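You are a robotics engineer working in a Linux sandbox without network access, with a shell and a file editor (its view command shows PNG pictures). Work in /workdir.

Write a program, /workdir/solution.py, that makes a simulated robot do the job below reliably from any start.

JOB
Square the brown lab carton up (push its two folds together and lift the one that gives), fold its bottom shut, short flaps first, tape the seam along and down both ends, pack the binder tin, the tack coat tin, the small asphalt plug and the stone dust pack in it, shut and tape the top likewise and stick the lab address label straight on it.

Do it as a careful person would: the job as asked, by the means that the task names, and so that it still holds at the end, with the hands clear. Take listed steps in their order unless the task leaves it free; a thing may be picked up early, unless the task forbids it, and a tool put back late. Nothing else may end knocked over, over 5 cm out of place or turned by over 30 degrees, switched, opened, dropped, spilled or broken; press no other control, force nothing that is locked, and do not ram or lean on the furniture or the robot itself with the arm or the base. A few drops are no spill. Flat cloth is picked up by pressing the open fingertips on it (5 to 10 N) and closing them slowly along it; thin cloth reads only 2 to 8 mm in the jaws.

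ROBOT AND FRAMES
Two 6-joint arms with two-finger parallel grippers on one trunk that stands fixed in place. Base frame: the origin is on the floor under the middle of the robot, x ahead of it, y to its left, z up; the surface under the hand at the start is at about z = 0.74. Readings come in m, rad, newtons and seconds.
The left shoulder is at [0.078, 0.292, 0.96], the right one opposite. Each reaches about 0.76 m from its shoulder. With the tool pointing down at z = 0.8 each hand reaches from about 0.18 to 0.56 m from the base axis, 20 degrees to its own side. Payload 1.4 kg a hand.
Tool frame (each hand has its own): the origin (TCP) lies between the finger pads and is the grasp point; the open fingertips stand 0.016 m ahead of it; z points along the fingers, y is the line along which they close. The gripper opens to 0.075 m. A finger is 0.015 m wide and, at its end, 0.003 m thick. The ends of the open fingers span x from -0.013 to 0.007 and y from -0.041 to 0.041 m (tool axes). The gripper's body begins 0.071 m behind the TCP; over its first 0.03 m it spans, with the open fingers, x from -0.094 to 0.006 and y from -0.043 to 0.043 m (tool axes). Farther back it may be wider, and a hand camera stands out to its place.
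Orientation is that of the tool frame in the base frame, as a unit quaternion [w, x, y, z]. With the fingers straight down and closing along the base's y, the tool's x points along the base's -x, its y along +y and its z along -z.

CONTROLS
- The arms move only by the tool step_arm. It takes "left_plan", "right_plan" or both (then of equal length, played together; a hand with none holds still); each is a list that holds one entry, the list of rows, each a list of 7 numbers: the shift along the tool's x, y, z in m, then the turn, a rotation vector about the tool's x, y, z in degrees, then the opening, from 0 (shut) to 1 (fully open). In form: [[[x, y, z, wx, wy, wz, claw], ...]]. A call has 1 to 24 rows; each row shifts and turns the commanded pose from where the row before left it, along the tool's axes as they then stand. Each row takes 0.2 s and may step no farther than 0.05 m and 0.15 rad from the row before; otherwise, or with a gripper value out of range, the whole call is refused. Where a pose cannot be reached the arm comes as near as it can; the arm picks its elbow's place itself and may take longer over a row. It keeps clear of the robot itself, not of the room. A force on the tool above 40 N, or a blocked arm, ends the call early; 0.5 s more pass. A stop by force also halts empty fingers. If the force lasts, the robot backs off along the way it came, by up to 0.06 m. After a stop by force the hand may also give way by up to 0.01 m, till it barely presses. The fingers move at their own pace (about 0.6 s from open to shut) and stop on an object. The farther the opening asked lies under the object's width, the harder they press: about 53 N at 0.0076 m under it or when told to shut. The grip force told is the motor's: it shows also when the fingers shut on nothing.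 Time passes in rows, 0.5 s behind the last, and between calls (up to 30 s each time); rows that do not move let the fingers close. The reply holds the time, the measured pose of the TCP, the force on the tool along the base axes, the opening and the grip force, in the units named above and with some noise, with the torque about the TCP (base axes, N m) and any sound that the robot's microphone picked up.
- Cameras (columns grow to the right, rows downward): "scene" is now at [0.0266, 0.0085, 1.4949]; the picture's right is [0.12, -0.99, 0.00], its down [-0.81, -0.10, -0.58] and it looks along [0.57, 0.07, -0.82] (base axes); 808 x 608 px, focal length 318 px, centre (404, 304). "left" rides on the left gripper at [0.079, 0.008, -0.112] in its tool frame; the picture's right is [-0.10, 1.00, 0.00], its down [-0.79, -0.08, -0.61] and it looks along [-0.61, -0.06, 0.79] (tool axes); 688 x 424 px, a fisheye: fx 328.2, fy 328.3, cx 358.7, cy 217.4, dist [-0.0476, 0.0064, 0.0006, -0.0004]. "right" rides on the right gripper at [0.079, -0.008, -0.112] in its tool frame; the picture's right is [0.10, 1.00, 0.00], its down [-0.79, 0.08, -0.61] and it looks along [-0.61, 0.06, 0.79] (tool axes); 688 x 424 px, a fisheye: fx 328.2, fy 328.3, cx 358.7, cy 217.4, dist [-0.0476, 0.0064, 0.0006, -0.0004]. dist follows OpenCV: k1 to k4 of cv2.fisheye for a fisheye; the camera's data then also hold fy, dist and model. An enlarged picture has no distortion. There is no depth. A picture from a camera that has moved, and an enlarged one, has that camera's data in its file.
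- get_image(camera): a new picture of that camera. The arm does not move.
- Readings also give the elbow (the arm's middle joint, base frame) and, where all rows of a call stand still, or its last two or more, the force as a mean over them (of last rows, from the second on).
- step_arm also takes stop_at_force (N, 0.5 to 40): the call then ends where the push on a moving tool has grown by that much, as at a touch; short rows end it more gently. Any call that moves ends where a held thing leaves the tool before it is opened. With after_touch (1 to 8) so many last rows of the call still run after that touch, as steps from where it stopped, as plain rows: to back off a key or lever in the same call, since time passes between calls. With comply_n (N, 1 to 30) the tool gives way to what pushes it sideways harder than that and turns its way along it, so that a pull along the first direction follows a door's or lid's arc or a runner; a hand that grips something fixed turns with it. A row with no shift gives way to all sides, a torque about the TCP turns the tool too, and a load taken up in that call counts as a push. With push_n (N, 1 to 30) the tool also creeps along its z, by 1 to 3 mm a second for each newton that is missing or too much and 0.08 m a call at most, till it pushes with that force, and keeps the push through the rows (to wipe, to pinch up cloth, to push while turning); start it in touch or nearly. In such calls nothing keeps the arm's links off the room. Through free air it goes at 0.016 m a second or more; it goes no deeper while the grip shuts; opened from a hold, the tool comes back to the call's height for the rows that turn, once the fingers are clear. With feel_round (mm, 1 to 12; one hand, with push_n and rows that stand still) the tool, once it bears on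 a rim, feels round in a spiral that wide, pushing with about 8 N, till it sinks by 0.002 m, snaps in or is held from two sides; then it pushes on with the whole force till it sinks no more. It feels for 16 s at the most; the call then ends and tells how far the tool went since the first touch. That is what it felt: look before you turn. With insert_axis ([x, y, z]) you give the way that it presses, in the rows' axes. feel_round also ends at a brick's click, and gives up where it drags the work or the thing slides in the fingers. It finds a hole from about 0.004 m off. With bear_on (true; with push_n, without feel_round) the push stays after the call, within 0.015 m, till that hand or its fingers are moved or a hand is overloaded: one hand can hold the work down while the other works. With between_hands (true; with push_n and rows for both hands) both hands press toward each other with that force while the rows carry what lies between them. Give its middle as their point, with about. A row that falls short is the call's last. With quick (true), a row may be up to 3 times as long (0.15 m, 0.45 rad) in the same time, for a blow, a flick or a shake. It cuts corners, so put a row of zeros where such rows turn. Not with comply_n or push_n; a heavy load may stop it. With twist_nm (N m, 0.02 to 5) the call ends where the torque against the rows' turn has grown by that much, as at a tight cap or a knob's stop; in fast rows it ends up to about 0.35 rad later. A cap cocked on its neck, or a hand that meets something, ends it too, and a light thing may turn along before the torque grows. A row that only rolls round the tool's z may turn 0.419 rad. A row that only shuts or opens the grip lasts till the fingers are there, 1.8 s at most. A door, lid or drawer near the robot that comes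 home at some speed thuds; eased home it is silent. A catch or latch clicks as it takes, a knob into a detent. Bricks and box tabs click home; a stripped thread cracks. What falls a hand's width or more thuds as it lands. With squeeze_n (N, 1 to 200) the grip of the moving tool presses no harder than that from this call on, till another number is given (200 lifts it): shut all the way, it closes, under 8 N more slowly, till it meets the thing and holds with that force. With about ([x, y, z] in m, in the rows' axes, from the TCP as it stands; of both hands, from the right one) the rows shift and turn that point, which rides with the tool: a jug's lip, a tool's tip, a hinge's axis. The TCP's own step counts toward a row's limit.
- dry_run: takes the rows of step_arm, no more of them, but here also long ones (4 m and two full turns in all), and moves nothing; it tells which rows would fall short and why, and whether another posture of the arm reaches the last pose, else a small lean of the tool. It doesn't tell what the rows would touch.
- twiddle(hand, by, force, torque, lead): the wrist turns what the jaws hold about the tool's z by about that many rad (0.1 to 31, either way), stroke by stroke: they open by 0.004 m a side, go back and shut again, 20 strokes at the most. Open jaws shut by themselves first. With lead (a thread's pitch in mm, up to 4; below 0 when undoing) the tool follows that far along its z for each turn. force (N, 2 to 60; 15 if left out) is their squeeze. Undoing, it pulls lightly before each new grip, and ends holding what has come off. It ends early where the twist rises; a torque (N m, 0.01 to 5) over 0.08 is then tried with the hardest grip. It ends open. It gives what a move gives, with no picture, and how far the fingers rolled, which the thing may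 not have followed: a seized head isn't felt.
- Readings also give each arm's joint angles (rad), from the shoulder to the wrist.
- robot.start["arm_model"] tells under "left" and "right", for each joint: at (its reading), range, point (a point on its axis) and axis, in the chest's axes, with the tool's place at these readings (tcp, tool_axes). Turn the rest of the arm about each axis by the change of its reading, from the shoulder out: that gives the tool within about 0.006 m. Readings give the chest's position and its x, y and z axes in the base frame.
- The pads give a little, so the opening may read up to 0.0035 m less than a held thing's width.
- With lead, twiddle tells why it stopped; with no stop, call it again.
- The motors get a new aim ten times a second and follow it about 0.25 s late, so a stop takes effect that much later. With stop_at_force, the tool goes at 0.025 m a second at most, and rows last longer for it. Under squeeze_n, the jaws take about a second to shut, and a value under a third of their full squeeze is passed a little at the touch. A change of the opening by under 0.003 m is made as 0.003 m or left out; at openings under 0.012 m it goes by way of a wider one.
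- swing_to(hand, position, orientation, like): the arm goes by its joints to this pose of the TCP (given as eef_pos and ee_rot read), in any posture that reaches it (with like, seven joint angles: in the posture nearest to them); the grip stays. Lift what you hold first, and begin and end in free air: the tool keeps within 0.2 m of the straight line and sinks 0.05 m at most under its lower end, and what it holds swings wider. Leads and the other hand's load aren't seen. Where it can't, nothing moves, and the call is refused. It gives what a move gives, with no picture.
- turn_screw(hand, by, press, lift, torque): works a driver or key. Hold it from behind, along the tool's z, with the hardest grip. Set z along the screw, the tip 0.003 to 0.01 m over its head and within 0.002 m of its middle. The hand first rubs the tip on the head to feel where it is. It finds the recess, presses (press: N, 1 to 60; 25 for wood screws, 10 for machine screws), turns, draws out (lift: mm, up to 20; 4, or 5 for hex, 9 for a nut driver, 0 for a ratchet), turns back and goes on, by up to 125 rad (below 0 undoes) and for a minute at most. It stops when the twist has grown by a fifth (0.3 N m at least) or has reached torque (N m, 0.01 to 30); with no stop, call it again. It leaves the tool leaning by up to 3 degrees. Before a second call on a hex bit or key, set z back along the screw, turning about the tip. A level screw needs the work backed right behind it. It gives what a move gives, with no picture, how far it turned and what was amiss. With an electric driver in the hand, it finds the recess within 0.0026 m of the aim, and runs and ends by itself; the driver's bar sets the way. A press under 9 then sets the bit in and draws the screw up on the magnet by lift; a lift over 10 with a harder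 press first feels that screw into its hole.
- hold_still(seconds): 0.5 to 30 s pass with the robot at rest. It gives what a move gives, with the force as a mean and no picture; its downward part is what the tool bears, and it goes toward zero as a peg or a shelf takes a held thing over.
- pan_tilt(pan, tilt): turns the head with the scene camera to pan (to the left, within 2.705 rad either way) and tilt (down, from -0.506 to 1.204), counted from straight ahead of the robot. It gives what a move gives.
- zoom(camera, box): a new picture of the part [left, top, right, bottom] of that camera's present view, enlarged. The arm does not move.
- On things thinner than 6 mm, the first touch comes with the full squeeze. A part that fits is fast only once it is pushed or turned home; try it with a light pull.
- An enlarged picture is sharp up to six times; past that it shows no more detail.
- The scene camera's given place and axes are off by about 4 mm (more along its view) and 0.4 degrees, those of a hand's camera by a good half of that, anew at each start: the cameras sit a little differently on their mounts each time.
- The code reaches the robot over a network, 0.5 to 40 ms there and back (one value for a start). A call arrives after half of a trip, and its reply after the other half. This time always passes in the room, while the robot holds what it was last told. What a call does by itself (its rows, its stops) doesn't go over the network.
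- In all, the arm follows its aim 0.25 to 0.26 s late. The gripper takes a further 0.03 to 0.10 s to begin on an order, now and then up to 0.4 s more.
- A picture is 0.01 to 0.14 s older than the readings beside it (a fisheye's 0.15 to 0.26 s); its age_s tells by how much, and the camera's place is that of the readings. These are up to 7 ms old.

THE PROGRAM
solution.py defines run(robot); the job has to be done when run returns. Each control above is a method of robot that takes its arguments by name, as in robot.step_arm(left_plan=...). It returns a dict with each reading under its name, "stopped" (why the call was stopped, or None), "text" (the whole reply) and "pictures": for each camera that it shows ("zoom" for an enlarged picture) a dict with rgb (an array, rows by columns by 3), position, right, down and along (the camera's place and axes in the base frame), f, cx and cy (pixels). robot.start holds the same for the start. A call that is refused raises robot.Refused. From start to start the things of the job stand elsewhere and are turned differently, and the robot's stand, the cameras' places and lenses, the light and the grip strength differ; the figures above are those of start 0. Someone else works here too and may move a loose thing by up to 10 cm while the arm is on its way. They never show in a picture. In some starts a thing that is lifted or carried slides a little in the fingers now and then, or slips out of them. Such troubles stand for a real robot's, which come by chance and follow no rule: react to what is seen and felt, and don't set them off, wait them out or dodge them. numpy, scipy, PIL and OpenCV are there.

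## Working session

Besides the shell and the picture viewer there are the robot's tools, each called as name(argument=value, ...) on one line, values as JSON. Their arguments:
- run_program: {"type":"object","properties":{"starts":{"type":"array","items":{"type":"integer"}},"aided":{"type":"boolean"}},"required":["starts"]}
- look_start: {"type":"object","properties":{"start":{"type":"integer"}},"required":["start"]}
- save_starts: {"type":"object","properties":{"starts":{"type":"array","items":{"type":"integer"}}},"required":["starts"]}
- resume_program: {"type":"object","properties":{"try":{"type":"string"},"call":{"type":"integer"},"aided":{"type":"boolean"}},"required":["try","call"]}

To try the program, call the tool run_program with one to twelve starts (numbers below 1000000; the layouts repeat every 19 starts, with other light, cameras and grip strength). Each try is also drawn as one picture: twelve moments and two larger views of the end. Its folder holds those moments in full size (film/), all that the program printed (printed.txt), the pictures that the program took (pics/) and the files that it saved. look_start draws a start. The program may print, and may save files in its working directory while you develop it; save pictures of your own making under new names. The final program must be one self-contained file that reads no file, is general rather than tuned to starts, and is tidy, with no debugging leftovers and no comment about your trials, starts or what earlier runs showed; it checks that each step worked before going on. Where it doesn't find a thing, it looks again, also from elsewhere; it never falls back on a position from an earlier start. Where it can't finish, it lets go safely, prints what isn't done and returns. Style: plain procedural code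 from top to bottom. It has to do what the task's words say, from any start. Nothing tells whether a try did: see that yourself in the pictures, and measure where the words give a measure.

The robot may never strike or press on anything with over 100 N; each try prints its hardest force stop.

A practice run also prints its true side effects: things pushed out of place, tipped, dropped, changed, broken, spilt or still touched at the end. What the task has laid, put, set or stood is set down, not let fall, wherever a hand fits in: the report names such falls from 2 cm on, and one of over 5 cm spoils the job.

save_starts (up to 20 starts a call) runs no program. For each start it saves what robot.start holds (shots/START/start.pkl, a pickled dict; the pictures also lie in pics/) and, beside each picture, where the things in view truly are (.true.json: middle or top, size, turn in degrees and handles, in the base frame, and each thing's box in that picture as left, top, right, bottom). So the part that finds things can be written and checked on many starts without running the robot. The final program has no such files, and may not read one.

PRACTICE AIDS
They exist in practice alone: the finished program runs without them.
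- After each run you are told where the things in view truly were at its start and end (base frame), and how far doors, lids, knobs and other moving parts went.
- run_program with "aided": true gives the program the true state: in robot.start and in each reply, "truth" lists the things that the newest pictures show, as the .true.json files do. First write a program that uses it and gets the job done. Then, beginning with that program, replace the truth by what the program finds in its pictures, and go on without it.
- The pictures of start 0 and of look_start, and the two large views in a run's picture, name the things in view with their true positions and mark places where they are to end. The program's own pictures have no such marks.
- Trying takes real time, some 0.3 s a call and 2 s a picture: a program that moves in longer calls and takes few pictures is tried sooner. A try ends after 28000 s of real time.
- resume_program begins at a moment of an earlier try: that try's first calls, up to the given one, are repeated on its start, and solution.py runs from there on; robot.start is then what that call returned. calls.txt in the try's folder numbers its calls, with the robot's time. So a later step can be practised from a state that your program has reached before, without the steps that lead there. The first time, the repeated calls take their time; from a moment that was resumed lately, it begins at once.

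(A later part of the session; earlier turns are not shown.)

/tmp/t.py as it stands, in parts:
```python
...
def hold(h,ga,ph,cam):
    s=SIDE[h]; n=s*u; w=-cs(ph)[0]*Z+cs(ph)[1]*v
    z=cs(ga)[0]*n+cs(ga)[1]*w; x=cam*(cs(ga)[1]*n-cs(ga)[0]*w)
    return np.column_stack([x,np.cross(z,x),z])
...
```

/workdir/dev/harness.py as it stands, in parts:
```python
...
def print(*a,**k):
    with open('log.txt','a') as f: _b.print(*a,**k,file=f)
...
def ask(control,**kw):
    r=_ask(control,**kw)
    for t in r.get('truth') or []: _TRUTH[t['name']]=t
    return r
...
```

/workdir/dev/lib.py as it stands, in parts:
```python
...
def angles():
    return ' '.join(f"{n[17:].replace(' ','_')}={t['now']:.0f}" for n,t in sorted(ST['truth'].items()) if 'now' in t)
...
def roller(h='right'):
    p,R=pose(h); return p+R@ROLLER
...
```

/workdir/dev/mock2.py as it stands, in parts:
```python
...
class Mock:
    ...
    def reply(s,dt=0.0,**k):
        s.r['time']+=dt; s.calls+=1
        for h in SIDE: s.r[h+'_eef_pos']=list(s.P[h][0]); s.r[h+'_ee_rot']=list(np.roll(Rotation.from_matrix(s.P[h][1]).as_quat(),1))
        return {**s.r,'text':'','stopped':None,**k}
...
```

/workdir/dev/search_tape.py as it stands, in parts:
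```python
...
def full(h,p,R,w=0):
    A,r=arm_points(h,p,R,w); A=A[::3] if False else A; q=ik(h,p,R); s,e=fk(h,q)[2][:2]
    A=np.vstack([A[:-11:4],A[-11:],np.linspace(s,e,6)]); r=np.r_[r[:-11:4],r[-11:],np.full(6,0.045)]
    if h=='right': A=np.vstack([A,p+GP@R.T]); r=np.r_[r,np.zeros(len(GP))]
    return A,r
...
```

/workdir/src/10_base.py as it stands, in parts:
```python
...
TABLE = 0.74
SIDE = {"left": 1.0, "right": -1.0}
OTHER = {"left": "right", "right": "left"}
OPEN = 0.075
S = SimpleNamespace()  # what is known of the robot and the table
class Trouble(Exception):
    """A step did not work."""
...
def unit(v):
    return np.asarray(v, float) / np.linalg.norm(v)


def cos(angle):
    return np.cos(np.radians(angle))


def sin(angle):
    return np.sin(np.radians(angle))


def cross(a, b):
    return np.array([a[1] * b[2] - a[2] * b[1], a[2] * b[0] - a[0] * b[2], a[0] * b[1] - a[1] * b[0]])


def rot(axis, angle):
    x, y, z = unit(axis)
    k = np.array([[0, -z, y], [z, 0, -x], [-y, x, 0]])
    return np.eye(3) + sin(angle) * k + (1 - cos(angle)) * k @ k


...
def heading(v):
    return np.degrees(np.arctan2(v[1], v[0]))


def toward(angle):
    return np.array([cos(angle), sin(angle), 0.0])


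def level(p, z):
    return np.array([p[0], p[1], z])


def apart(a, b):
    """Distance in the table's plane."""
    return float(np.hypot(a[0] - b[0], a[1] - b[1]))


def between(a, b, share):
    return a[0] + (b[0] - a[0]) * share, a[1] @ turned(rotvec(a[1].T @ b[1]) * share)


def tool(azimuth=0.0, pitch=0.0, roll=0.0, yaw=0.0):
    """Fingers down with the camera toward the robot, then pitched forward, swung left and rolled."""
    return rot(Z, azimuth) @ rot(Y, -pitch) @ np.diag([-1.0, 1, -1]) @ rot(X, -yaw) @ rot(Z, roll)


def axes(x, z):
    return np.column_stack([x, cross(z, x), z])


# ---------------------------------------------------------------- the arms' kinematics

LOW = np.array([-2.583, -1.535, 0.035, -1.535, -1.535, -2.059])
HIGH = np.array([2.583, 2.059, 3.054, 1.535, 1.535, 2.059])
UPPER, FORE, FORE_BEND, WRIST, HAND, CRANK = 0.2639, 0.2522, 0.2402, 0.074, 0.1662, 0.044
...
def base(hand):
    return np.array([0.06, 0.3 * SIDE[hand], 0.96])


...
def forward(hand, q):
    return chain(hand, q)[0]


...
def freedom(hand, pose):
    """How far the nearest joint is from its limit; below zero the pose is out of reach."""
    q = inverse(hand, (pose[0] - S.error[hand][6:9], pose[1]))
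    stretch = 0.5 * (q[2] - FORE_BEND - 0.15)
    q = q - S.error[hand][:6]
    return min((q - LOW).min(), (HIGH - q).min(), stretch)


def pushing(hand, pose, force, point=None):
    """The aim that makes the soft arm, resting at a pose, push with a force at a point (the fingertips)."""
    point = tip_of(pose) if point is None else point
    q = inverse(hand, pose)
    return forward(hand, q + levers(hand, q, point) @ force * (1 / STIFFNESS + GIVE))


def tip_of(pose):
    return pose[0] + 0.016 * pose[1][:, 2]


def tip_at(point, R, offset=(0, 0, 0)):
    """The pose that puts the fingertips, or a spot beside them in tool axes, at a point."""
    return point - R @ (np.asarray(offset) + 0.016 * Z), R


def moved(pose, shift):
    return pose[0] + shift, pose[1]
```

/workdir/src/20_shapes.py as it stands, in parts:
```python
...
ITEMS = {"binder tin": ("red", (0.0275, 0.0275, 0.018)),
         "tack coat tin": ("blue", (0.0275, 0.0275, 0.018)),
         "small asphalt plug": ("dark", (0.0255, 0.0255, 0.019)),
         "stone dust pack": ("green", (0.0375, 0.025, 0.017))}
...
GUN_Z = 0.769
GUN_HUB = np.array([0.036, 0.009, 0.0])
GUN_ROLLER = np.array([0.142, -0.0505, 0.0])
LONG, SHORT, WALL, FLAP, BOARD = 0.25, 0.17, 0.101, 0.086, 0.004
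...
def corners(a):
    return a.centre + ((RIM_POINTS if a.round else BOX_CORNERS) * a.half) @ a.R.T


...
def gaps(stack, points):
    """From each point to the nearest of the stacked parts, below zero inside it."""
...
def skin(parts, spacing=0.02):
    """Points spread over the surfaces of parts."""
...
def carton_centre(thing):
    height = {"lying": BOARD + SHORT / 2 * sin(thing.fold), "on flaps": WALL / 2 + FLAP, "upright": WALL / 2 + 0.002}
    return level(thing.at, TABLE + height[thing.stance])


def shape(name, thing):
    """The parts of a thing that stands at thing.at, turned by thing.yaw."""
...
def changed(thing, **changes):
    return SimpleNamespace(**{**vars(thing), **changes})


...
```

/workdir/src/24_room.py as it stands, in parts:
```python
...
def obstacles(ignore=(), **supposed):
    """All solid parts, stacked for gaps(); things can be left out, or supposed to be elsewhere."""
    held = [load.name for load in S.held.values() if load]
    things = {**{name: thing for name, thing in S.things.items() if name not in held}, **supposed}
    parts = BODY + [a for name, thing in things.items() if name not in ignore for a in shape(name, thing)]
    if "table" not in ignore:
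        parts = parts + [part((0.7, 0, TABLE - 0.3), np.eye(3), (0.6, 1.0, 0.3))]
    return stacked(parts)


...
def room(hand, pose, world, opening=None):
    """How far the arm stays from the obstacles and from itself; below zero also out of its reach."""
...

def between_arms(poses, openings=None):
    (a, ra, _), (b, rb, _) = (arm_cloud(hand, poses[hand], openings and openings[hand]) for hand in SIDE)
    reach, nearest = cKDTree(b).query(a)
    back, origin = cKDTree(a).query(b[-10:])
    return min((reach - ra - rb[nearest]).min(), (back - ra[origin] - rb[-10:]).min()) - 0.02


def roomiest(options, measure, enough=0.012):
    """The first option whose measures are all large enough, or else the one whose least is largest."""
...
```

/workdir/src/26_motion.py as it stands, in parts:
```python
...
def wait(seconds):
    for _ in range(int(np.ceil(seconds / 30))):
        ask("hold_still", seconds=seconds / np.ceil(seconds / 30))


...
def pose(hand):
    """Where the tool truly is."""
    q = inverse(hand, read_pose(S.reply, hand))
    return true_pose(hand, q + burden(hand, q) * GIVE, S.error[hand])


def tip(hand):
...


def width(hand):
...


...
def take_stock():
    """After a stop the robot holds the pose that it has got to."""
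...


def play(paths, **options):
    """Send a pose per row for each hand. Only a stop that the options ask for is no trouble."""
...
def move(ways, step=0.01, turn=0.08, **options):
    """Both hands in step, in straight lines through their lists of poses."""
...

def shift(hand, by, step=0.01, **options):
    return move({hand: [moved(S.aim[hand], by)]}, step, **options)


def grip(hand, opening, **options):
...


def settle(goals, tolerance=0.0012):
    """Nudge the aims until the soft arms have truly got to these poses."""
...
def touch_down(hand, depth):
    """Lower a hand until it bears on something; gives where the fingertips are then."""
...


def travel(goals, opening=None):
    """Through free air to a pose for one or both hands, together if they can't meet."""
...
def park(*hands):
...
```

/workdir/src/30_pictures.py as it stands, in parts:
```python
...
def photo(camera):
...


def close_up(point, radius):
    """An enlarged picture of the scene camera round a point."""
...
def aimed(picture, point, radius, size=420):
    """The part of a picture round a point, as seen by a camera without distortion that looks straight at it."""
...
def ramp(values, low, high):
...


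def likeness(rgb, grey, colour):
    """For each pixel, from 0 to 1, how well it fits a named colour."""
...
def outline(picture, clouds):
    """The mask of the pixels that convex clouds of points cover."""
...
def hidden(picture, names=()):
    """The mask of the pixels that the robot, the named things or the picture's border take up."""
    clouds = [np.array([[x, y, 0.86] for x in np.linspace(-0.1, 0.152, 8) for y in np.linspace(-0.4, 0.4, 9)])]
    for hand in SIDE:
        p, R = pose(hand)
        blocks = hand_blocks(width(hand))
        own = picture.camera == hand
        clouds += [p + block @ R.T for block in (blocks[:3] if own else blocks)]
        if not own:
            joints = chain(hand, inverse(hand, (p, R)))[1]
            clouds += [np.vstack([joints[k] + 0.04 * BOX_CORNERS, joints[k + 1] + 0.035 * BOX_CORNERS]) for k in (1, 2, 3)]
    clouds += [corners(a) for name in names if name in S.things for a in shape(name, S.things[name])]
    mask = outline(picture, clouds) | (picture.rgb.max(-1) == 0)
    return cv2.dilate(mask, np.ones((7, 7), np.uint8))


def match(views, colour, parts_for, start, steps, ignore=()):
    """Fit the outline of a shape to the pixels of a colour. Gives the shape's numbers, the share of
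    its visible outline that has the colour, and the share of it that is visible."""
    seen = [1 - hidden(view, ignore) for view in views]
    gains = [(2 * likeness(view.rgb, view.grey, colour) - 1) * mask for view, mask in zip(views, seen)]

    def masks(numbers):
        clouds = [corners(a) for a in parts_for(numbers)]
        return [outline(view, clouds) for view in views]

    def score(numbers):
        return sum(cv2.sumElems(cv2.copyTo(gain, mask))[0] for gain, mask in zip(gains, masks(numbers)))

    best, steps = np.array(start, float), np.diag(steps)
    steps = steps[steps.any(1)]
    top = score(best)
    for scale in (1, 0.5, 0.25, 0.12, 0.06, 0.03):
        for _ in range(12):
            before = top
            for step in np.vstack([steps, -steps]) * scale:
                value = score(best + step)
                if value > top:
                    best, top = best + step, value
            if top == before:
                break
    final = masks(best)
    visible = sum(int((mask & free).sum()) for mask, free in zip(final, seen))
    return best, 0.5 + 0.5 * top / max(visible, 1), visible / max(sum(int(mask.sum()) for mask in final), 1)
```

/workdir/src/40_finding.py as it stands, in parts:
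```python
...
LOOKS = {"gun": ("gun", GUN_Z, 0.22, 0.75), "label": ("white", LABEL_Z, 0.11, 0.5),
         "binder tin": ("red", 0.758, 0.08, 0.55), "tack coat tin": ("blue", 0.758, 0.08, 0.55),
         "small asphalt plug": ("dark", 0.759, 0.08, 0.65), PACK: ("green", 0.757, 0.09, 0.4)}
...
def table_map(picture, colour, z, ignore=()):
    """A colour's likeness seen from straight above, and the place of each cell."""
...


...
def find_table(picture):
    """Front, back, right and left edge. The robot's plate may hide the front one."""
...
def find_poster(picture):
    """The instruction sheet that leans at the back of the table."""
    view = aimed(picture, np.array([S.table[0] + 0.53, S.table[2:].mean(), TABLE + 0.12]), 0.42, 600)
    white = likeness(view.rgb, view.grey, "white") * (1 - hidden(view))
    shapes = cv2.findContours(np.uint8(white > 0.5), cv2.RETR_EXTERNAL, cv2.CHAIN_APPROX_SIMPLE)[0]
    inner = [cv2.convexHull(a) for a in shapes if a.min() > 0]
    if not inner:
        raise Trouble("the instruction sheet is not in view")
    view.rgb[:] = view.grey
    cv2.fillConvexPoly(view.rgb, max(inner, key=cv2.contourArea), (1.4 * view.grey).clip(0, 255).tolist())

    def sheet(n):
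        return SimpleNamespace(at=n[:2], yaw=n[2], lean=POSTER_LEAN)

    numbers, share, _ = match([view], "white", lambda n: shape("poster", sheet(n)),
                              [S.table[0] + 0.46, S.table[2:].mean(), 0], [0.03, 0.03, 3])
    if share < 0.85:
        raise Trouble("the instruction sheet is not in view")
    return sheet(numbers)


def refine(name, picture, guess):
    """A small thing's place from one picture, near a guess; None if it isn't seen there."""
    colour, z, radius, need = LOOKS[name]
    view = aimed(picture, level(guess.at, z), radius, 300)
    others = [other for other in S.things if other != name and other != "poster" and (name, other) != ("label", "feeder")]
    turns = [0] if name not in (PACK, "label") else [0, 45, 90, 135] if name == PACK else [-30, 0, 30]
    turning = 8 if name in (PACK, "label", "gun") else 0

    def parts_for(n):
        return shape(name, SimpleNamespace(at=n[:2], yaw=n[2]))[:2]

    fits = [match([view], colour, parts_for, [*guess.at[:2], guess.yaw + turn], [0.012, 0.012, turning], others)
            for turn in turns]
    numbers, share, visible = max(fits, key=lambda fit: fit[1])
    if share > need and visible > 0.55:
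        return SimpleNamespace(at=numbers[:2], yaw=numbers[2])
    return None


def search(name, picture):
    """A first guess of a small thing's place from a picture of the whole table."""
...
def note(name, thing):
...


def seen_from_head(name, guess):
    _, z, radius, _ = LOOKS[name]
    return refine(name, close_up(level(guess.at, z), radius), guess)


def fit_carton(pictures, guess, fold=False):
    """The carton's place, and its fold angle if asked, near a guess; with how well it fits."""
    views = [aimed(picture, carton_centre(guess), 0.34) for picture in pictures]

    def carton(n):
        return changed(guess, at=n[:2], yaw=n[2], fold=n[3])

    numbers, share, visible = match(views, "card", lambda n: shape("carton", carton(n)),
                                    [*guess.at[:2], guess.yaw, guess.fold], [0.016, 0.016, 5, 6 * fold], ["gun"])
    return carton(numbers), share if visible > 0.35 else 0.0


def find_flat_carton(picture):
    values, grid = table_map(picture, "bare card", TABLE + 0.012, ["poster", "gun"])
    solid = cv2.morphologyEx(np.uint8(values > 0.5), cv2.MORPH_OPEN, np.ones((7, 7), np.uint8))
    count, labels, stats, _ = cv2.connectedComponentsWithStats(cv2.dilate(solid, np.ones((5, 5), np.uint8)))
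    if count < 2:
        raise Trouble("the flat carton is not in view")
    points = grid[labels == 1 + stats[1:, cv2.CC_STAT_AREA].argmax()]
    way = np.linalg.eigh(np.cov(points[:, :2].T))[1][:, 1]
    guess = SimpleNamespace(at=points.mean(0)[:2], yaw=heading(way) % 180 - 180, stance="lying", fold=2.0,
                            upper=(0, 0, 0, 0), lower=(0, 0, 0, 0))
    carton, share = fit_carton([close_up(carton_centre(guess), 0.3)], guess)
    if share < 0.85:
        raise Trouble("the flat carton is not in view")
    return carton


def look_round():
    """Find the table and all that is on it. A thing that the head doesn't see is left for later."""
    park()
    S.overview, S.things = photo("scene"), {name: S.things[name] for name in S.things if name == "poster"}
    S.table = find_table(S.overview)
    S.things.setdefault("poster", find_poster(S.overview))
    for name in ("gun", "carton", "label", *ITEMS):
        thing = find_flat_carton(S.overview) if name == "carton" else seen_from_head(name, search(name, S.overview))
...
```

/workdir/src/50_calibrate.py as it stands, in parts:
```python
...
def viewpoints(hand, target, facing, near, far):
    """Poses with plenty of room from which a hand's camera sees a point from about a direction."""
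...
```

```bash
cd /workdir; python3 - <<'E'
import re
def sub(f,a,b):
    s=open(f).read(); assert s.count(a)==1,(f,a,s.count(a)); open(f,'w').write(s.replace(a,b))
sub('src/10_base.py','''def axes(x, z):
    return np.column_stack([x, cross(z, x), z])
''','''def axes(x, z):
    return np.column_stack([x, cross(z, x), z])


def leaning(inward, along, angle):
    """Fingers that point into a wall and lean along it by an angle, the camera toward the wall."""
    return axes(sin(angle) * inward - cos(angle) * along, cos(angle) * inward + sin(angle) * along)
''')
sub('src/24_room.py','''    held = [load.name for load in S.held.values() if load]
    things = {**{name: thing for name, thing in S.things.items() if name not in held}, **supposed}
''','''    things = {**S.things, **supposed}
''')
sub('src/24_room.py','''def between_arms(''','''def spacing(name, thing):
    """How far a thing would stay from the other things and the robot's body."""
    return gaps(obstacles([name, "table"]), skin(shape(name, thing), 0.03)).min()


def between_arms(''')
sub('src/30_pictures.py','''        if not own:
''','''        if S.held[hand] and S.held[hand].name in names:
            clouds.append(p + S.held[hand].skin @ R.T)
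        if not own:
''')
sub('src/30_pictures.py','''def match(views, colour, parts_for, start, steps, ignore=()):
    """Fit the outline of a shape to the pixels of a colour. Gives the shape's numbers, the share of
    its visible outline that has the colour, and the share of it that is visible."""
    seen = [1 - hidden(view, ignore) for view in views]
    gains = [(2 * likeness(view.rgb, view.grey, colour) - 1) * mask for view, mask in zip(views, seen)]

    def masks(numbers):
        clouds = [corners(a) for a in parts_for(numbers)]
        return [outline(view, clouds) for view in views]

    def score(numbers):
        return sum(cv2.sumElems(cv2.copyTo(gain, mask))[0] for gain, mask in zip(gains, masks(numbers)))
''','''def match(view, colour, parts_for, start, steps, ignore=()):
    """Fit the outline of a shape to the pixels of a colour. Gives the shape's numbers, a score, the
    share of its visible outline that has the colour, and the share of it that is visible."""
    seen = 1 - hidden(view, ignore)
    gain = (2 * likeness(view.rgb, view.grey, colour) - 1) * seen

    def mask(numbers):
        return outline(view, [corners(a) for a in parts_for(numbers)])

    def score(numbers):
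        return cv2.sumElems(cv2.copyTo(gain, mask(numbers)))[0]
''')
sub('src/30_pictures.py','''    final = masks(best)
    visible = sum(int((mask & free).sum()) for mask, free in zip(final, seen))
    return best, 0.5 + 0.5 * top / max(visible, 1), visible / max(sum(int(mask.sum()) for mask in final), 1)
''','''    whole, visible = int(mask(best).sum()), int((mask(best) & seen).sum())
    return SimpleNamespace(numbers=best, score=top, share=0.5 + 0.5 * top / max(visible, 1), visible=visible / max(whole, 1))
''')
f='src/40_finding.py'
sub(f,'''    numbers, share, _ = match([view], "white", lambda n: shape("poster", sheet(n)),
                              [S.table[0] + 0.46, S.table[2:].mean(), 0], [0.03, 0.03, 3])
    if share < 0.85:
        raise Trouble("the instruction sheet is not in view")
    return sheet(numbers)
''','''    fit = match(view, "white", lambda n: shape("poster", sheet(n)), [S.table[0] + 0.46, S.table[2:].mean(), 0], [0.03, 0.03, 3])
    if fit.share < 0.85:
        raise Trouble("the instruction sheet is not in view")
    return sheet(fit.numbers)
''')
sub(f,'''    fits = [match([view], colour, parts_for, [*guess.at[:2], guess.yaw + turn], [0.012, 0.012, turning], others)
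            for turn in turns]
    numbers, share, visible = max(fits, key=lambda fit: fit[1])
    if share > need and visible > 0.55:
        return SimpleNamespace(at=numbers[:2], yaw=numbers[2])
    return None
''','''    fit = max((match(view, colour, parts_for, [*guess.at[:2], guess.yaw + turn], [0.012, 0.012, turning], others)
               for turn in turns), key=lambda fit: fit.share)
    if fit.share > need and fit.visible > 0.5:
        return SimpleNamespace(at=fit.numbers[:2], yaw=fit.numbers[2])
    return None
''')
s=open(f).read(); i=s.index('def seen_from_head')
s=s[:i]+'''def seen_from_head(name, guess):
    _, z, radius, _ = LOOKS[name]
    for _ in range(3):
        thing = refine(name, close_up(level(guess.at, z), radius), guess)
        if not thing or apart(thing.at, guess.at) < 0.02:
            return thing
        guess = thing
    return None


def seen_from_hands(name):
    """Search the table with the hands' cameras."""
    for (hand, side), (x, y) in product(SIDE.items(), ((0.55, 0.42), (0.55, 0.15), (0.35, 0.52))):
        stop = next(viewpoints(hand, np.array([x, side * y, TABLE]), unit([-0.3, 0.2 * side, 1]), 0.28, 0.38), None)
        if stop:
            park(OTHER[hand])
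            travel({hand: stop})
            picture = photo(hand)
            if thing := refine(name, picture, search(name, picture)):
                return thing
    return None


def locate(name):
    """Find a small thing anew: where it was, elsewhere on the table, or hidden from the head."""
    survey()
    thing = name in S.things and seen_from_head(name, S.things[name])
    thing = thing or seen_from_head(name, search(name, S.overview)) or seen_from_hands(name)
    if not thing:
        raise Trouble(f"the {name} was not found")
    return note(name, thing)


def survey():
    """With the arms out of the way, note the small things that have been moved."""
    park()
    S.overview = photo("scene")
    for name in [name for name in LOOKS if name in S.things]:
        known = S.things[name]
        thing = refine(name, S.overview, known)
        if not thing or apart(thing.at, known.at) > 0.012:
            guess = search(name, S.overview)
            if apart(guess.at, known.at) < 0.13 and (thing := seen_from_head(name, guess)):
                note(name, thing)


def see_carton(*guesses, fold=False):
    """Fit the carton's place, and its fold angle if asked, and keep the guess that fits best."""
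    guesses = guesses or [S.things["carton"]]
    centre = carton_centre(guesses[0])
    view = aimed(close_up(centre, 0.3), centre, 0.34)

    def fitted(guess):
        fit = match(view, "card", lambda n: shape("carton", changed(guess, at=n[:2], yaw=n[2], fold=n[3])),
                    [*guess.at[:2], guess.yaw, guess.fold], [0.016, 0.016, 5, 6 * fold], ["gun"])
        return fit, changed(guess, at=fit.numbers[:2], yaw=fit.numbers[2], fold=fit.numbers[3])

    fit, carton = max(map(fitted, guesses), key=lambda pair: pair[0].score)
    if fit.share < 0.85 or fit.visible < 0.35:
        raise Trouble("the carton is not seen as it should be")
    return note("carton", carton)


def find_flat_carton():
    values, grid = table_map(S.overview, "bare card", TABLE + 0.012, ["poster", "gun"])
    solid = cv2.morphologyEx(np.uint8(values > 0.5), cv2.MORPH_OPEN, np.ones((7, 7), np.uint8))
    count, labels, stats, _ = cv2.connectedComponentsWithStats(cv2.dilate(solid, np.ones((5, 5), np.uint8)))
    if count < 2:
        raise Trouble("the flat carton is not in view")
    points = grid[labels == 1 + stats[1:, cv2.CC_STAT_AREA].argmax()]
    way = np.linalg.eigh(np.cov(points[:, :2].T))[1][:, 1]
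    see_carton(SimpleNamespace(at=points.mean(0)[:2], yaw=heading(way) % 180 - 180, stance="lying", fold=2.0,
                               upper=(0, 0, 0, 0), lower=(0, 0, 0, 0)))


def look_round():
    """Find the table and what the head sees on it."""
    park()
    S.overview, S.things = photo("scene"), {name: S.things[name] for name in S.things if name == "poster"}
    S.table = find_table(S.overview)
    if "poster" not in S.things:
        note("poster", find_poster(S.overview))
    for name in ("gun", "carton", "label", *ITEMS):
        if name == "carton":
            find_flat_carton()
        elif thing := seen_from_head(name, search(name, S.overview)):
            note(name, thing)


def find_things():
    look_round()
    for name in LOOKS:
        if name not in S.things:
            locate(name)


'''
open(f,'w').write(s)
E
cat > src/60_handling.py <<'E'
# ---------------------------------------------------------------- taking and putting down

HOVER = 0.07


def carried(grasp, thing, target):
    """The hand's pose when the thing that it grasps has got to a target."""
    turn = rot(Z, target.yaw - thing.yaw)
    return level(target.at, 0) + turn @ (grasp[0] - level(thing.at, 0)), turn @ grasp[1]


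def access(hand, pose, world, opening):
    """The room at a pose and above it."""
    return (room(hand, moved(pose, height * Z), world, opening) for height in (0, HOVER))


def choose(options, measure, what, enough=0.012, least=0.0):
    option, free = roomiest(options, measure, enough)
    if free < least:
        raise Trouble(f"there is no room to {what}")
    return option


def spot(hand, name):
    """Check with the hand's camera that a thing is still in its place; gives that place more exactly."""
    known = S.things[name]
    seen = refine(name, photo(hand), known)
    if not seen or apart(seen.at, known.at) > 0.015:
        raise Trouble(f"the {name} is no longer where it was")
    return changed(seen, yaw=known.yaw + (seen.yaw - known.yaw + 90) % 180 - 90)


def fasten(hand, name, grasp, weight, centre):
    """From now on the thing goes with the hand."""
    (p, R), thing = grasp, S.things.pop(name)
    S.held[hand] = SimpleNamespace(name=name, thing=thing, grasp=grasp, width=width(hand), weight=weight,
                                   centre=R.T @ (centre - p), skin=(skin(shape(name, thing)) - p) @ R)


def check_load(hand):
    load = S.held[hand]
    if load and abs(width(hand) - load.width) > 0.006:
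        S.held[hand], S.things[load.name] = None, changed(load.thing, at=pose(hand)[0][:2])
        raise Trouble(f"the {load.name} slipped out of the fingers")


def take(hand, name, grasp, opening, size, weight, squeeze):
    travel({hand: moved(grasp, HOVER * Z)}, opening)
    seen = spot(hand, name)
    grasp = carried(grasp, S.things[name], seen)
    note(name, seen)
    move({hand: [moved(grasp, 0.015 * Z)]}, 0.012)
    move({hand: [grasp]}, 0.005)
    settle({hand: grasp})
    grip(hand, 0.0, squeeze_n=squeeze)
    wait(0.8)
    if abs(width(hand) - size) > 0.006:
        grip(hand, opening)
        raise Trouble(f"the {name} was not gripped")
    fasten(hand, name, grasp, weight, level(seen.at, grasp[0][2]) + 0.01 * toward(seen.yaw) * (name == "gun"))
    S.held[hand].opening = opening
    move({hand: [moved(grasp, 0.04 * Z)]}, 0.006)
    check_load(hand)


def put_down(hand, target):
    load = S.held[hand]
    goal = carried(load.grasp, load.thing, target)
    travel({hand: moved(goal, 0.04 * Z)})
    check_load(hand)
    move({hand: [moved(goal, 0.012 * Z)]})
    settle({hand: moved(goal, 0.012 * Z)}, 0.002)
    shift(hand, -0.013 * Z, 0.004)
    S.held[hand], S.things[load.name] = None, target
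    play({hand: [S.aim[hand]] * 2})
    grip(hand, load.opening)
    shift(hand, HOVER * Z, 0.015)


def withdraw():
    """Back out of whatever the hands were doing, and put back what they hold."""
    for hand in SIDE:
        here, world = pose(hand), obstacles()
        if room(hand, here, world) < 0.02:
            ways = (0.07 * Z, -0.07 * here[1][:, 2], 0.05 * (Z + SIDE[hand] * Y), 0.06 * SIDE[hand] * Y)
            out, _ = roomiest([moved(here, way) for way in ways],
                              lambda end: (room(hand, between(here, end, s), world) / s for s in (0.3, 0.6, 1)), 0.02)
            move({hand: [here, out]})
    for hand, load in S.held.items():
        if load and load.name != "label":
            check_load(hand)
            park(OTHER[hand])
            put_down(hand, load.thing)
    park()


# ---------------------------------------------------------------- the tape gun's places

GUN_OPENING = 0.05
TAPING_GRIP = np.array([-0.055, -0.018, 0.003])


def moving_grasps(gun):
    """By the handle, with the camera toward its end."""
    return [(level(gun.at, GUN_Z) + rot(Z, gun.yaw) @ [along, -0.018, 0.003], tool(gun.yaw, pitch))
            for pitch, along in product((0, 12, -12), (-0.075, -0.06))]


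def taping_grasp(gun):
    """By the handle, with the camera toward the roller."""
    return level(gun.at, GUN_Z) + rot(Z, gun.yaw) @ TAPING_GRIP, tool(gun.yaw - 180)


def take_gun(grasp):
    take("right", "gun", grasp, GUN_OPENING, 0.022, 4.9, 200)


def move_gun(targets, for_taping):
    """Carry the gun to the first of some places that has room."""
    gun, here = S.things["gun"], obstacles()

    def measures(option):
        target, grasp = option
        yield from access("right", grasp, here, GUN_OPENING)
        yield spacing("gun", target) - 0.02 * for_taping
        there = obstacles(gun=target)
        yield from access("right", carried(grasp, gun, target), there, GUN_OPENING)
        if for_taping:
            yield from access("right", taping_grasp(target), there, GUN_OPENING)

    grasps = sorted(moving_grasps(gun), key=lambda grasp: -min(0.012, *access("right", grasp, here, GUN_OPENING)))
    enough = min(0.012, *access("right", grasps[0], here, GUN_OPENING)) - 0.002
    target, grasp = choose(product(targets, grasps[:3]), measures, "put the gun down", enough)
    take_gun(grasp)
    if S.gun_home is None:
        S.gun_home = S.held["right"].thing
    put_down("right", target)
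    if apart(locate("gun").at, target.at) > 0.025:
        raise Trouble("the gun is not where it was put")


def stage_gun():
    """Out of the carton's way, and turned so that it can be taken for taping."""
    locate("gun")
    front, _, right, _ = S.table
    stages = [SimpleNamespace(at=(base("right") + reach * toward(azimuth))[:2], yaw=azimuth + turn)
              for reach, azimuth, turn in product((0.3, 0.34, 0.38, 0.42), range(-75, 0, 8), (95, 80, 110))]
    hubs = [(stage, stage.at + (rot(Z, stage.yaw) @ GUN_HUB)[:2]) for stage in stages]
    move_gun([stage for stage, (x, y) in sorted(hubs, key=lambda pair: max(pair[1][1], -0.58))
              if x > front + 0.075 and y > right + 0.075], True)


def return_gun():
    locate("gun")
    move_gun([changed(S.gun_home, at=S.gun_home.at + (dx, dy)) for dx, dy in product((0, 0.02, -0.02), (0, -0.02, 0.02))], False)


E
cat > src/65_squaring.py <<'E'
# ---------------------------------------------------------------- squaring the carton

def frame(carton=None):
    carton = carton or S.things["carton"]
    return carton_centre(carton), toward(carton.yaw), toward(carton.yaw + 90)


def fold_poses(carton, back=0.0):
    """Shut fingertips at the two folds of the lying carton, which is how it is pushed open."""
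    centre, u, v = frame(carton)
    corner = (LONG / 2 + BOARD + SHORT / 2 * cos(carton.fold) + back) * u
    lean = 40 + 20 * ramp(carton.fold, 30, 80)
    upright = tool(carton.yaw + 90)
    return {"left": tip_at(level(centre - corner, TABLE + 0.006), rot(v, -lean) @ upright, -0.003 * Y),
            "right": tip_at(level(centre + corner, TABLE + 0.005 + SHORT * sin(carton.fold)), rot(v, 30) @ upright, 0.003 * Y)}


def drag_flat_carton():
    """Slide the flat carton, with a fingertip of each hand on it, to where both folds can be reached."""
    def measures(place):
        yield spacing("carton", place)
        world = obstacles(["carton", "table"])
        yield from (room(hand, pose, world, 0) for hand, pose in fold_poses(place, 0.02).items())

    for _ in range(4):
        survey()
        carton = see_carton()
        front = max(0.31, S.table[0] + 0.11)
        place = choose([changed(carton, at=np.array([front + dx, y]), yaw=-90.0) for dx, y in
                        product((0, 0.02, -0.015), (-0.1, -0.12, -0.08, -0.14, -0.06, -0.04))], measures, "open the carton", 0.02)
        if apart(carton.at, place.at) < 0.015 and abs(carton.yaw - place.yaw) < 4:
            return
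        ways = [[changed(carton, at=carton.at + (place.at - carton.at) * s ** np.array([a, b]), yaw=carton.yaw + (place.yaw - carton.yaw) * s ** c)
                 for s in np.linspace(0, 1, 9)] for a, b, c in product((1, 0.5, 2), repeat=3)]
        way, _ = roomiest(ways, lambda way: (spacing("carton", stop) for stop in way[1:]), min(0.012, spacing("carton", carton)))

        def tips(stop, height):
            return {hand: tip_at(level(stop.at, TABLE + height) - 0.11 * side * toward(stop.yaw),
                                 tool(stop.yaw + 90 - 25 * side, 20 * ramp(stop.at[0], 0.3, 0.45)))
                    for hand, side in SIDE.items()}

        travel(tips(carton, 0.05), 0.0)
        if apart(see_carton().at, carton.at) > 0.02:
            continue
        move(together(tips(carton, 0.03), tips(carton, 0.002)), 0.005)
        move(together(*(tips(stop, 0.002) for stop in way)))
        move(together(tips(place, 0.06)), 0.015)
    raise Trouble("the flat carton would not slide")


def break_folds(carton):
    """Push the two folds of the flat carton together and lift the right one until it gives."""
    _, u, _ = frame(carton)
    outside = fold_poses(carton, 0.015)
    travel({hand: moved(pose, 0.04 * Z) for hand, pose in outside.items()}, 0.0)
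    if apart(see_carton().at, carton.at) > 0.01:
        raise Trouble("the carton has been moved")
    move(together({hand: moved(pose, 0.015 * Z) for hand, pose in outside.items()}))
    heights = {}
    for hand, lift in (("left", 0.001), ("right", 0.007)):
        heights[hand] = touch_down(hand, 0.035)[2] + lift
        shift(hand, 0.008 * Z)
    settle({hand: moved(pose, (heights[hand] - tip_of(pose)[2]) * Z) for hand, pose in outside.items()})
    for _ in range(6):
        move({hand: [moved(S.aim[hand], 0.0045 * side * u + 0.7 * (heights[hand] - tip(hand)[2]) * Z)] for hand, side in SIDE.items()})
    held = {hand: (tip(hand) - 0.016 * outside[hand][1][:, 2], outside[hand][1]) for hand in SIDE}
    span = np.linalg.norm(tip("right") - tip("left"))
    if abs(span - LONG - SHORT - 0.008) > 0.012:
        raise Trouble("the fingertips missed the carton's folds")
    for force, lift in ((4, 0), (8, 0), (10, 0.015), (10, 0.035), (14, 0.035), (17, 0.035), (20, 0.035), (23, 0.035)):
        poses = {"left": held["left"], "right": moved(held["right"], lift * Z)}
        press_between(poses, force)
        if np.linalg.norm(tip("right") - tip("left")) < span - 0.006:
            return held
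    raise Trouble("the carton's folds did not give")


def press_between(poses, force):
    way = unit(tip_of(poses["right"]) - tip_of(poses["left"]))
    move({hand: [pushing(hand, poses[hand], SIDE[hand] * force * way - (hand == "left") * Z)] for hand in SIDE}, 0.008)


def bend_open(carton, start, errors):
    """Lead the upper fold on its arc well past square, so that the carton springs back to square."""
    centre, u, _ = frame(carton)

    def poses(fold, back=0.0):
        along = SHORT / 2 * (cos(fold) - cos(carton.fold)) + 0.06 * (ramp(fold, 30, 80) - ramp(carton.fold, 30, 80))
        nominal = fold_poses(changed(carton, at=centre + along * u, fold=fold), back)
        return {hand: moved(nominal[hand], errors[hand]) for hand in SIDE}

    for fold in [*(a for a in (20, 30, 45, 60, 75, 90, 105, 115) if a > start), 124]:
        press_between(poses(fold), np.interp(fold, (45, 60, 75), (11, 7, 4)))
    wait(25)
    for fold in (112, 100, 88, 76):
        press_between(poses(fold), 0)
    move(together({hand: moved(pose, 0.02 * Z) for hand, pose in poses(76, 0.035).items()}))
    note("carton", changed(carton, at=(tip_of(poses(90)["left"]) + (LONG / 2 + BOARD) * u)[:2], fold=88.0))


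def square_carton():
    for _ in range(4):
        survey()
        known = S.things["carton"]
        carton = see_carton(*(changed(known, fold=fold) for fold in (known.fold, 2.0, 60.0)), fold=True)
        if carton.fold > 85:
            return
        if carton.fold < 15:
            note("carton", changed(carton, fold=2.0))
            drag_flat_carton()
            carton = S.things["carton"]
            held, nominal = break_folds(carton), fold_poses(carton)
            bend_open(carton, 0, {hand: held[hand][0] - nominal[hand][0] for hand in SIDE})
        else:
            travel({hand: moved(pose, 0.015 * Z) for hand, pose in fold_poses(carton, 0.03).items()}, 0.0)
            move(together(fold_poses(carton, 0.004)), 0.005)
            bend_open(carton, carton.fold, dict.fromkeys(SIDE, np.zeros(3)))
        park()
        wait(3)
    raise Trouble("the carton does not stay square")


E
python3 - <<'E'
f='/workdir/src/26_motion.py'; s=open(f).read()
s=s.replace('''def shift(hand, by''','''def together(*stops):
    """Ways for move() from poses that the hands are to pass at the same time."""
    return {hand: [stop[hand] for stop in stops] for hand in stops[0]}


def shift(hand, by''')
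open(f,'w').write(s)
E
```

```text
(no output)
```

```bash
cd /workdir; cat > src/70_turning.py <<'E'
# ---------------------------------------------------------------- carrying and turning the carton

TIP_EDGE = 0.007 * X  # the fingertips' edge on the camera's side
SHUT = (90, 90, 90, 90)


def quartered(carton):
    """The carton after a quarter turn that takes its near side up."""
    if carton.stance != "lying":
        return changed(carton, stance="lying", upper=carton.lower, lower=carton.upper)
    return changed(carton, stance="upright" if carton.lower == SHUT else "on flaps")


def clasp(hand, point, yaw, swing, lean, out=0.0, force=0.0):
    """Open fingertips on an end wall, level with a point in the carton; swing turns them about the seam."""
    inward = SIDE[hand] * toward(yaw)
    R = leaning(inward, sin(swing) * toward(yaw + 90) - cos(swing) * Z, lean)
    touch = point - inward * (LONG / 2 + BOARD + out)
    return pushing(hand, tip_at(touch, R, TIP_EDGE), force * inward, touch)


def flight(carton, target, turn, offset):
    """The carton's way just over the table: the point that the hands hold, the yaw and the turn so far."""
    centre, u, v = frame(carton)
    held = centre + offset[0] * v + offset[1] * Z
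    profile = (np.vstack([corners(a) for a in shape("carton", carton)]) - held) @ np.column_stack([v, Z])
    end = carton_centre(target) + (offset[0] * cos(turn) + offset[1] * sin(turn)) * toward(target.yaw + 90)
    stops = []
    for share in np.linspace(0, 1, 19 if turn else 5):
        depth = (profile @ [sin(turn * share), -cos(turn * share)]).max()
        stops.append((level(held + (end - held) * share, TABLE + depth),
                      carton.yaw + (target.yaw - carton.yaw) * share, turn * share))
    return stops


def carry_carton(targets, turn=0):
    """Between both hands to the first of some places that has room, with a quarter turn if asked."""
    carton, others, here = S.things["carton"], obstacles(["carton"]), obstacles()
    rise = (0.025 if turn else 0.012) * Z

    def measures(option):
        target, (offset, swing, lean) = option
        yield spacing("carton", target) - 0.005
        stops, there = flight(carton, target, turn, offset), obstacles(carton=target)
        for (point, yaw, done), world in ((stops[0], here), (stops[-1], there)):
            for hand in SIDE:
                yield room(hand, clasp(hand, point, yaw, swing - done, lean, 0.025), world, OPEN)
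                yield room(hand, clasp(hand, point, yaw, swing - done, lean), others, OPEN)
                yield 0.4 * freedom(hand, clasp(hand, point, yaw, swing - done, lean, 0, 12))
        yield from (room(hand, clasp(hand, point + rise, yaw, swing - done, lean), others, OPEN)
                    for point, yaw, done in stops[1::4] for hand in SIDE)

    if turn:
        offsets = [(0, 0.03), (0, 0.04), (0, 0.015)] if carton.stance == "lying" else [(0, 0), (0, 0.01)]
        offsets = [(-0.015, up) for _, up in offsets] if carton.lower == SHUT else offsets
        holds = list(product(offsets, (62, 54, 70, 46), (44, 50, 38)))
    else:
        holds = list(product([(0, 0.03 * (carton.stance == "upright"))], (15, 0, 30), (44, 60)))
    target, (offset, swing, lean) = choose(product(targets, holds), measures, "carry the carton")
    stops = flight(carton, target, turn, offset)

    def hands(stop, lift=0.0, out=0.0, force=0.0):
        return {hand: clasp(hand, stop[0] + lift * rise, stop[1], swing - stop[2], lean, out, force) for hand in SIDE}

    def check():
        ends = [pose(hand)[0] + pose(hand)[1] @ (0.016 * Z + TIP_EDGE) for hand in SIDE]
        if abs(np.linalg.norm(ends[0] - ends[1]) - LONG) > 0.025:
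            raise Trouble("the carton is not between the hands")

    travel(hands(stops[0], out=0.035), OPEN)
    move(together(hands(stops[0], out=0.01), hands(stops[0]), hands(stops[0], force=12)), 0.008)
    check()
    move(together(*(hands(stop, 1, force=12) for stop in stops)), 0.012)
    check()
    move(together(hands(stops[-1], force=12)), 0.005)
    note("carton", target)
    move(together(hands(stops[-1], force=6), hands(stops[-1]), hands(stops[-1], out=0.035)), 0.008)


def places(carton, x, y, spread=0.02):
    """Places for the carton round a wanted one, the nearest first."""
    steps = sorted(product((0, -1, 1, -2), (0, -1, 1, -2, 2)), key=lambda step: np.hypot(*step))
    return [changed(carton, at=np.array([x, y]) + spread * np.array(step), yaw=-90.0) for step in steps
            if x + spread * step[0] > S.table[0] + 0.095]


def work_places(carton):
    return places(carton, max(0.39, S.table[0] + 0.125), -0.12)


def bring_carton(targets, tolerance=0.025):
    """See to it that the carton stands square to the robot at one of some places."""
    for _ in range(3):
        survey()
        carton = see_carton()
        wanted = choose(targets(carton), lambda place: [spacing("carton", place)], "put the carton", 0.017)
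        if apart(carton.at, wanted.at) < tolerance and abs(carton.yaw - wanted.yaw) < 5:
            return carton
        carry_carton([place for place in targets(carton) if apart(place.at, wanted.at) < tolerance])
    raise Trouble("the carton does not stay where it is put")


def turn_carton(stance):
    for _ in range(4):
        survey()
        guesses = [S.things["carton"]]
        for _ in range(3):
            guesses.append(quartered(guesses[-1]))
        carton = see_carton(*guesses)
        if carton.stance == stance:
            return
        carry_carton(work_places(quartered(carton)), 90)
    raise Trouble("the carton does not stand")


E
cat > src/75_closing.py <<'E'
# ---------------------------------------------------------------- folding the flaps

def set_flaps(**angles):
    carton = S.things["carton"]
    note("carton", changed(carton, upper=tuple(angles.get(name, old) for name, old in zip(("left", "right", "near", "far"), carton.upper))))


def fold_short_flaps():
    """Both at once and far into the carton, so that they spring back to level."""
    centre, u, _ = frame()
    hinges = {hand: centre - side * LONG / 2 * u + (WALL / 2 - BOARD) * Z for hand, side in SIDE.items()}

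    def fingers(angle, force=0.0, off=0.0):
        poses = {}
        for hand, side in SIDE.items():
            along, out = cos(angle) * Z + sin(angle) * side * u, sin(angle) * Z - cos(angle) * side * u
            R = leaning(side * u, -Z, np.interp(angle, (0, 110, 150), (40, 60, 78))) @ rot(Z, 180)
            touch = hinges[hand] + np.interp(angle, (90, 150), (0.06, 0.048)) * along + (0.003 + off) * out
            poses[hand] = pushing(hand, tip_at(touch, R, TIP_EDGE), -force * out, touch)
        return poses

    travel(fingers(0, off=0.03), 0.0)
    move(together(*(fingers(angle, np.interp(angle, (30, 120), (0, 6))) for angle in (*range(0, 131, 10), 137))))
    wait(8)
    reached = [(tip(hand) - hinges[hand]) @ np.column_stack([Z, side * u]) for hand, side in SIDE.items()]
    move(together(*(fingers(angle) for angle in range(130, 59, -10))))
    move(together({hand: moved(pose, 0.05 * Z) for hand, pose in fingers(60).items()}), 0.015)
    if min(heading(way) % 360 for way in reached) < 135:
        raise Trouble("the short flaps did not go down far enough")
    set_flaps(left=90, right=90)


def fold_long_flap(name):
    """The left hand bears on the flap's edge and rolls it down; it springs back half the way."""
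    carton = see_carton()
    centre, u, v = frame()
    inward = v if name == "near" else -v
    hinge = centre + WALL / 2 * Z - (SHORT + BOARD) / 2 * inward + 0.015 * u
    pitch, bearing = (-6, [-0.02, 0.005, -0.013]) if name == "near" else (28, [0.01, 0.012, -0.028])
    R = rot(v, -50) @ tool(carton.yaw + 90, pitch)

    def finger(angle, force=0.0, up=0.0):
        touch, slant = hinge + FLAP * (cos(angle) * Z + sin(angle) * inward) + up * Z, min(8, 90 - angle)
        return pushing("left", tip_at(touch, R, bearing), force * (sin(slant) * inward - cos(slant) * Z), touch)

    travel({"left": finger(0, up=0.035)}, 0.0)
    move({"left": [finger(0), finger(0, 7)]}, 0.008)
    move({"left": [finger(angle, 9) for angle in np.linspace(0, 90, 13)[1:]]}, 0.007)
    move({"left": [finger(90, 13)]})
    wait(6)
    short = tip("left")[2] - tip_of(finger(90))[2]
    move({"left": [finger(90), *(finger(angle, up=0.012) for angle in (80, 70, 60, 50)), finger(40, up=0.04)]}, 0.015)
    if short > 0.03:
        set_flaps(left=60, right=60)
        raise Trouble(f"the {name} long flap did not go down")
    set_flaps(**{name: 50})


def fold_flaps():
    bring_carton(work_places)
    if min(S.things["carton"].upper[:2]) < 90:
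        fold_short_flaps()
    for k, name in ((2, "near"), (3, "far")):
        if S.things["carton"].upper[k] < 50:
            park()
            fold_long_flap(name)


# ---------------------------------------------------------------- taping

ROLLER_RADIUS = 0.013
ABOVE = forward("left", np.array([-0.55, -0.15, 1.35, 0.3, -0.2, 1.5]))  # clear of the gun's way


def gun_pose(point, yaw, lead, force=np.zeros(3)):
    """The right hand's aim for the roller to be at a point, the handle leading it leftward by an angle."""
    load = S.held["right"]
    roller = load.grasp[1].T @ (level(load.thing.at, GUN_Z) + rot(Z, load.thing.yaw) @ GUN_ROLLER - load.grasp[0])
    R = axes(sin(lead) * toward(yaw) - cos(lead) * Z, toward(yaw + 90))
    return pushing("right", (point - R @ roller, R), force, point)


def hold_long_flaps():
    """A left finger on each long flap keeps the seam shut. Gives the hand's pose without the push."""
    centre, u, _ = frame()
    rest = tip_at(centre + (WALL / 2 + BOARD) * Z - 0.06 * u, leaning(u, -Z, 55) @ rot(Z, 180))
    travel({"left": moved(rest, 0.075 * Z)}, OPEN)
    for height, force in ((0.035, 0), (0.03, 10), (0.015, 14), (0, 16), (0, 20)):
        move({"left": [pushing("left", moved(rest, height * Z), -force * Z)]}, 0.008)
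    if pose("left")[0][2] > rest[0][2] + 0.012:
        raise Trouble("the long flaps do not shut")
    return rest


def tape_seam():
    """Up the right wall, along the seam and down the left wall; then the tape is drawn over the blade."""
    locate("gun")
    bring_carton(work_places)
    take_gun(taping_grasp(S.things["gun"]))
    rest = hold_long_flaps()
    resting = S.things["carton"]
    carton = see_carton(changed(resting, upper=SHUT))
    note("carton", changed(carton, upper=resting.upper))
    centre, u, v = frame()
    top, wall = WALL / 2 + BOARD + ROLLER_RADIUS, LONG / 2 + BOARD + ROLLER_RADIUS

    def gun(along, height, lead, force=np.zeros(3)):
        return gun_pose(centre + along * u + height * Z - 0.002 * v, carton.yaw, lead, force)

    def roll(step, *stops):
        move({"right": list(stops)}, step, 0.05)
        check_load("right")

    world = obstacles(["carton"])
    lead = choose((85, 77, 68, 60), lambda lead: [room("right", gun(-wall - 0.02, top - 0.08, lead), world)], "tape the left wall")
    travel({"right": gun(wall + 0.035, -0.005, -5)})
    S.heard = ""
    roll(0.006, gun(wall, -0.005, -5, -4 * u))
    roll(0.004, gun(wall, 0.035, -5, 0.5 * Z - 4 * u), gun(wall - 0.004, top + 0.003, -5, 0.5 * Z - 1.5 * u))
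    roll(0.005, gun(0.118, top + 0.008, -5))
    roll(0.005, gun(0.118, top, -5, -8 * Z))
    roll(0.006, gun(0.02, top, -5, -9 * Z - u))
    if "rip" not in S.heard:
        raise Trouble("the tape did not stick to the carton")
    note("carton", carton)
    move({"left": [moved(rest, 0.01 * Z), moved(rest, 0.06 * Z - 0.05 * u)]}, 0.012)
    travel({"left": ABOVE}, 0.0)
    roll(0.008, gun(-0.04, top, 35, -8 * Z - u))
    roll(0.008, gun(-0.105, top, lead, -6 * Z))
    roll(0.004, gun(-0.15, top - 0.003, lead, -3.5 * Z))
    roll(0.004, gun(-0.157, top - 0.021, lead))
    point = centre + (WALL / 2 + BOARD) * Z - 0.04 * u + 0.03 * v
    brace = tip_at(point, tool(heading(point - base("left")), 25, 95, -15))
    travel({"left": moved(brace, 0.03 * Z)})
    move({"left": [brace, pushing("left", brace, -13 * Z - 3 * u)]}, 0.008)
    roll(0.004, gun(-0.152, top - 0.043, lead))
    roll(0.004, gun(0.003 - wall, top - 0.043, lead, 6 * u - 0.5 * Z))
    roll(0.004, gun(0.003 - wall, top - 0.071, lead, 6 * u - 0.5 * Z))
    roll(0.006, gun(-0.165, top - 0.075, lead))
    move({"left": [moved(brace, 0.03 * Z)]})
    travel({"left": ABOVE})
    roll(0.012, gun(-0.175, 0.01, 35), gun(-0.17, 0.11, 22))
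    roll(0.03, gun(0.1, 0.11, 0))
    if "snap" not in S.heard:
        raise Trouble("the tape was not cut")
    put_down("right", S.held["right"].thing)


E
cat > src/90_run.py <<'E'
# ---------------------------------------------------------------- the job

def begin(robot):
    vars(S).clear()
    S.robot, S.reply, S.heard, S.things, S.packed, S.gun_home = robot, robot.start, "", {}, {}, None
    S.error = {"scene": np.zeros(6), "left": np.zeros(15), "right": np.zeros(15)}
    S.grey = {camera: np.full(3, 140.0) for camera in S.error}
    S.held, S.claw, S.sent, S.aim, S.unsure = dict.fromkeys(SIDE), dict.fromkeys(SIDE, OPEN), {}, {}, set()
    take_stock()
    ask("pan_tilt", pan=0.0, tilt=1.05)


def attempt(step, *arguments):
    """Try a step until it works, four times at most."""
    for _ in range(4):
        try:
            step(*arguments)
            return True
        except (Trouble, S.robot.Refused) as trouble:
            print(f"{step.__name__}: {trouble}")
        for _ in range(3):
            try:
                withdraw()
                break
            except (Trouble, S.robot.Refused) as trouble:
                print(f"withdraw: {trouble}")
    return False


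STEPS = [("look at the table", look_round),
         ("calibrate the arms", calibrate),
         ("find the things", find_things),
         ("move the tape gun aside", stage_gun),
         ("square the carton up", square_carton),
         ("stand it bottom up", turn_carton, "on flaps"),
         ("fold its bottom shut", fold_flaps),
         ("tape its bottom", tape_seam),
         ("turn it over", turn_carton, "upright"),
         ("fold its top shut", fold_flaps),
         ("tape its top", tape_seam),
         ]


def run(robot):
    begin(robot)
    for number, (_, step, *arguments) in enumerate(STEPS):
        if not attempt(step, *arguments):
            print("Not done:", "; ".join(what for what, *_ in STEPS[number:]))
            return
    park()
E
cat > dev/mock_stubs.py <<'E'
def survey(): park()
def seen_from_head(name,guess): S.robot.pics+=1; return changed(guess)
def spot(hand,name): S.robot.pics+=1; return S.things[name]
def see_carton(*g,fold=False): S.robot.pics+=1; return note('carton',g[0] if g else S.things['carton'])
def touch_down(hand,depth):
    shift(hand,(TABLE+0.002-tip(hand)[2])*Z); return tip(hand)
_pb=press_between
def press_between(poses,force): _pb(poses,0 if force<14 else force)
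_clasp=clasp
def check_load(hand): pass
_take=take
def take(hand,name,grasp,opening,size,*a):
    S.robot.between=lambda h: size if h==hand else 0.0
    _take(hand,name,grasp,opening,size,*a)
_put=put_down
def put_down(hand,t): _put(hand,t); S.robot.between=lambda h:0.0
_Trouble=Trouble
SOFT=('missed','not between','did not stick','not cut','far enough')
import re as _re
def soften(fname):
    import inspect
    src=inspect.getsource(globals()[fname])
    for w in SOFT: src=_re.sub(r'raise Trouble\(f?"[^"]*%s[^"]*"\)'%w,'pass',src)
    exec(compile(src,'/src/'+fname,'exec'),globals())
for n_ in('break_folds','carry_carton','tape_seam','fold_short_flaps'): soften(n_)
_choose=choose
def choose(options,measure,what,enough=0.012,least=0.0):
    o,free=roomiest(options,measure,enough)
    if free<min(enough,0.008) or VERB: print('   choose',what,round(free*1000),brief(o) if VERB else '')
    if free<least: raise Trouble('no room to '+what)
    return o
VERB='-v' in sys.argv
def brief(o):
    if isinstance(o,SimpleNamespace): return '(%.2f %.2f %.0f)'%(*o.at[:2],o.yaw)
    if isinstance(o,np.ndarray): return str(o.round(3)) if o.ndim==1 else 'z'+str(o[:,2].round(2))
    if isinstance(o,(tuple,list)): return '['+' '.join(map(brief,o))+']'
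    return str(o)
def attempt(step,*a):
    t=time.process_time(); t0=S.reply['time']; step(*a)
    if VERB: print(step.__name__,*a,'cpu %.1f sim %.0f'%(time.process_time()-t,S.reply['time']-t0))
    return True
E
python3 dev/mock2.py -v 9
```

```text
  File "/workdir/src/40_finding.py", line 31, in find_table
    values, grid = table_map(picture, "table", TABLE)
                   ~~~~~~~~~^^^^^^^^^^^^^^^^^^^^^^^^^
  File "/workdir/src/40_finding.py", line 13, in table_map
    image = likeness(picture.rgb, table_colour(picture), colour) * (1 - hidden(picture, ignore))
                     ^^^^^^^^^^^
AttributeError: 'NoneType' object has no attribute 'rgb'

== 9: t=6 calls=3 pics=1 cpu=0.1 
```

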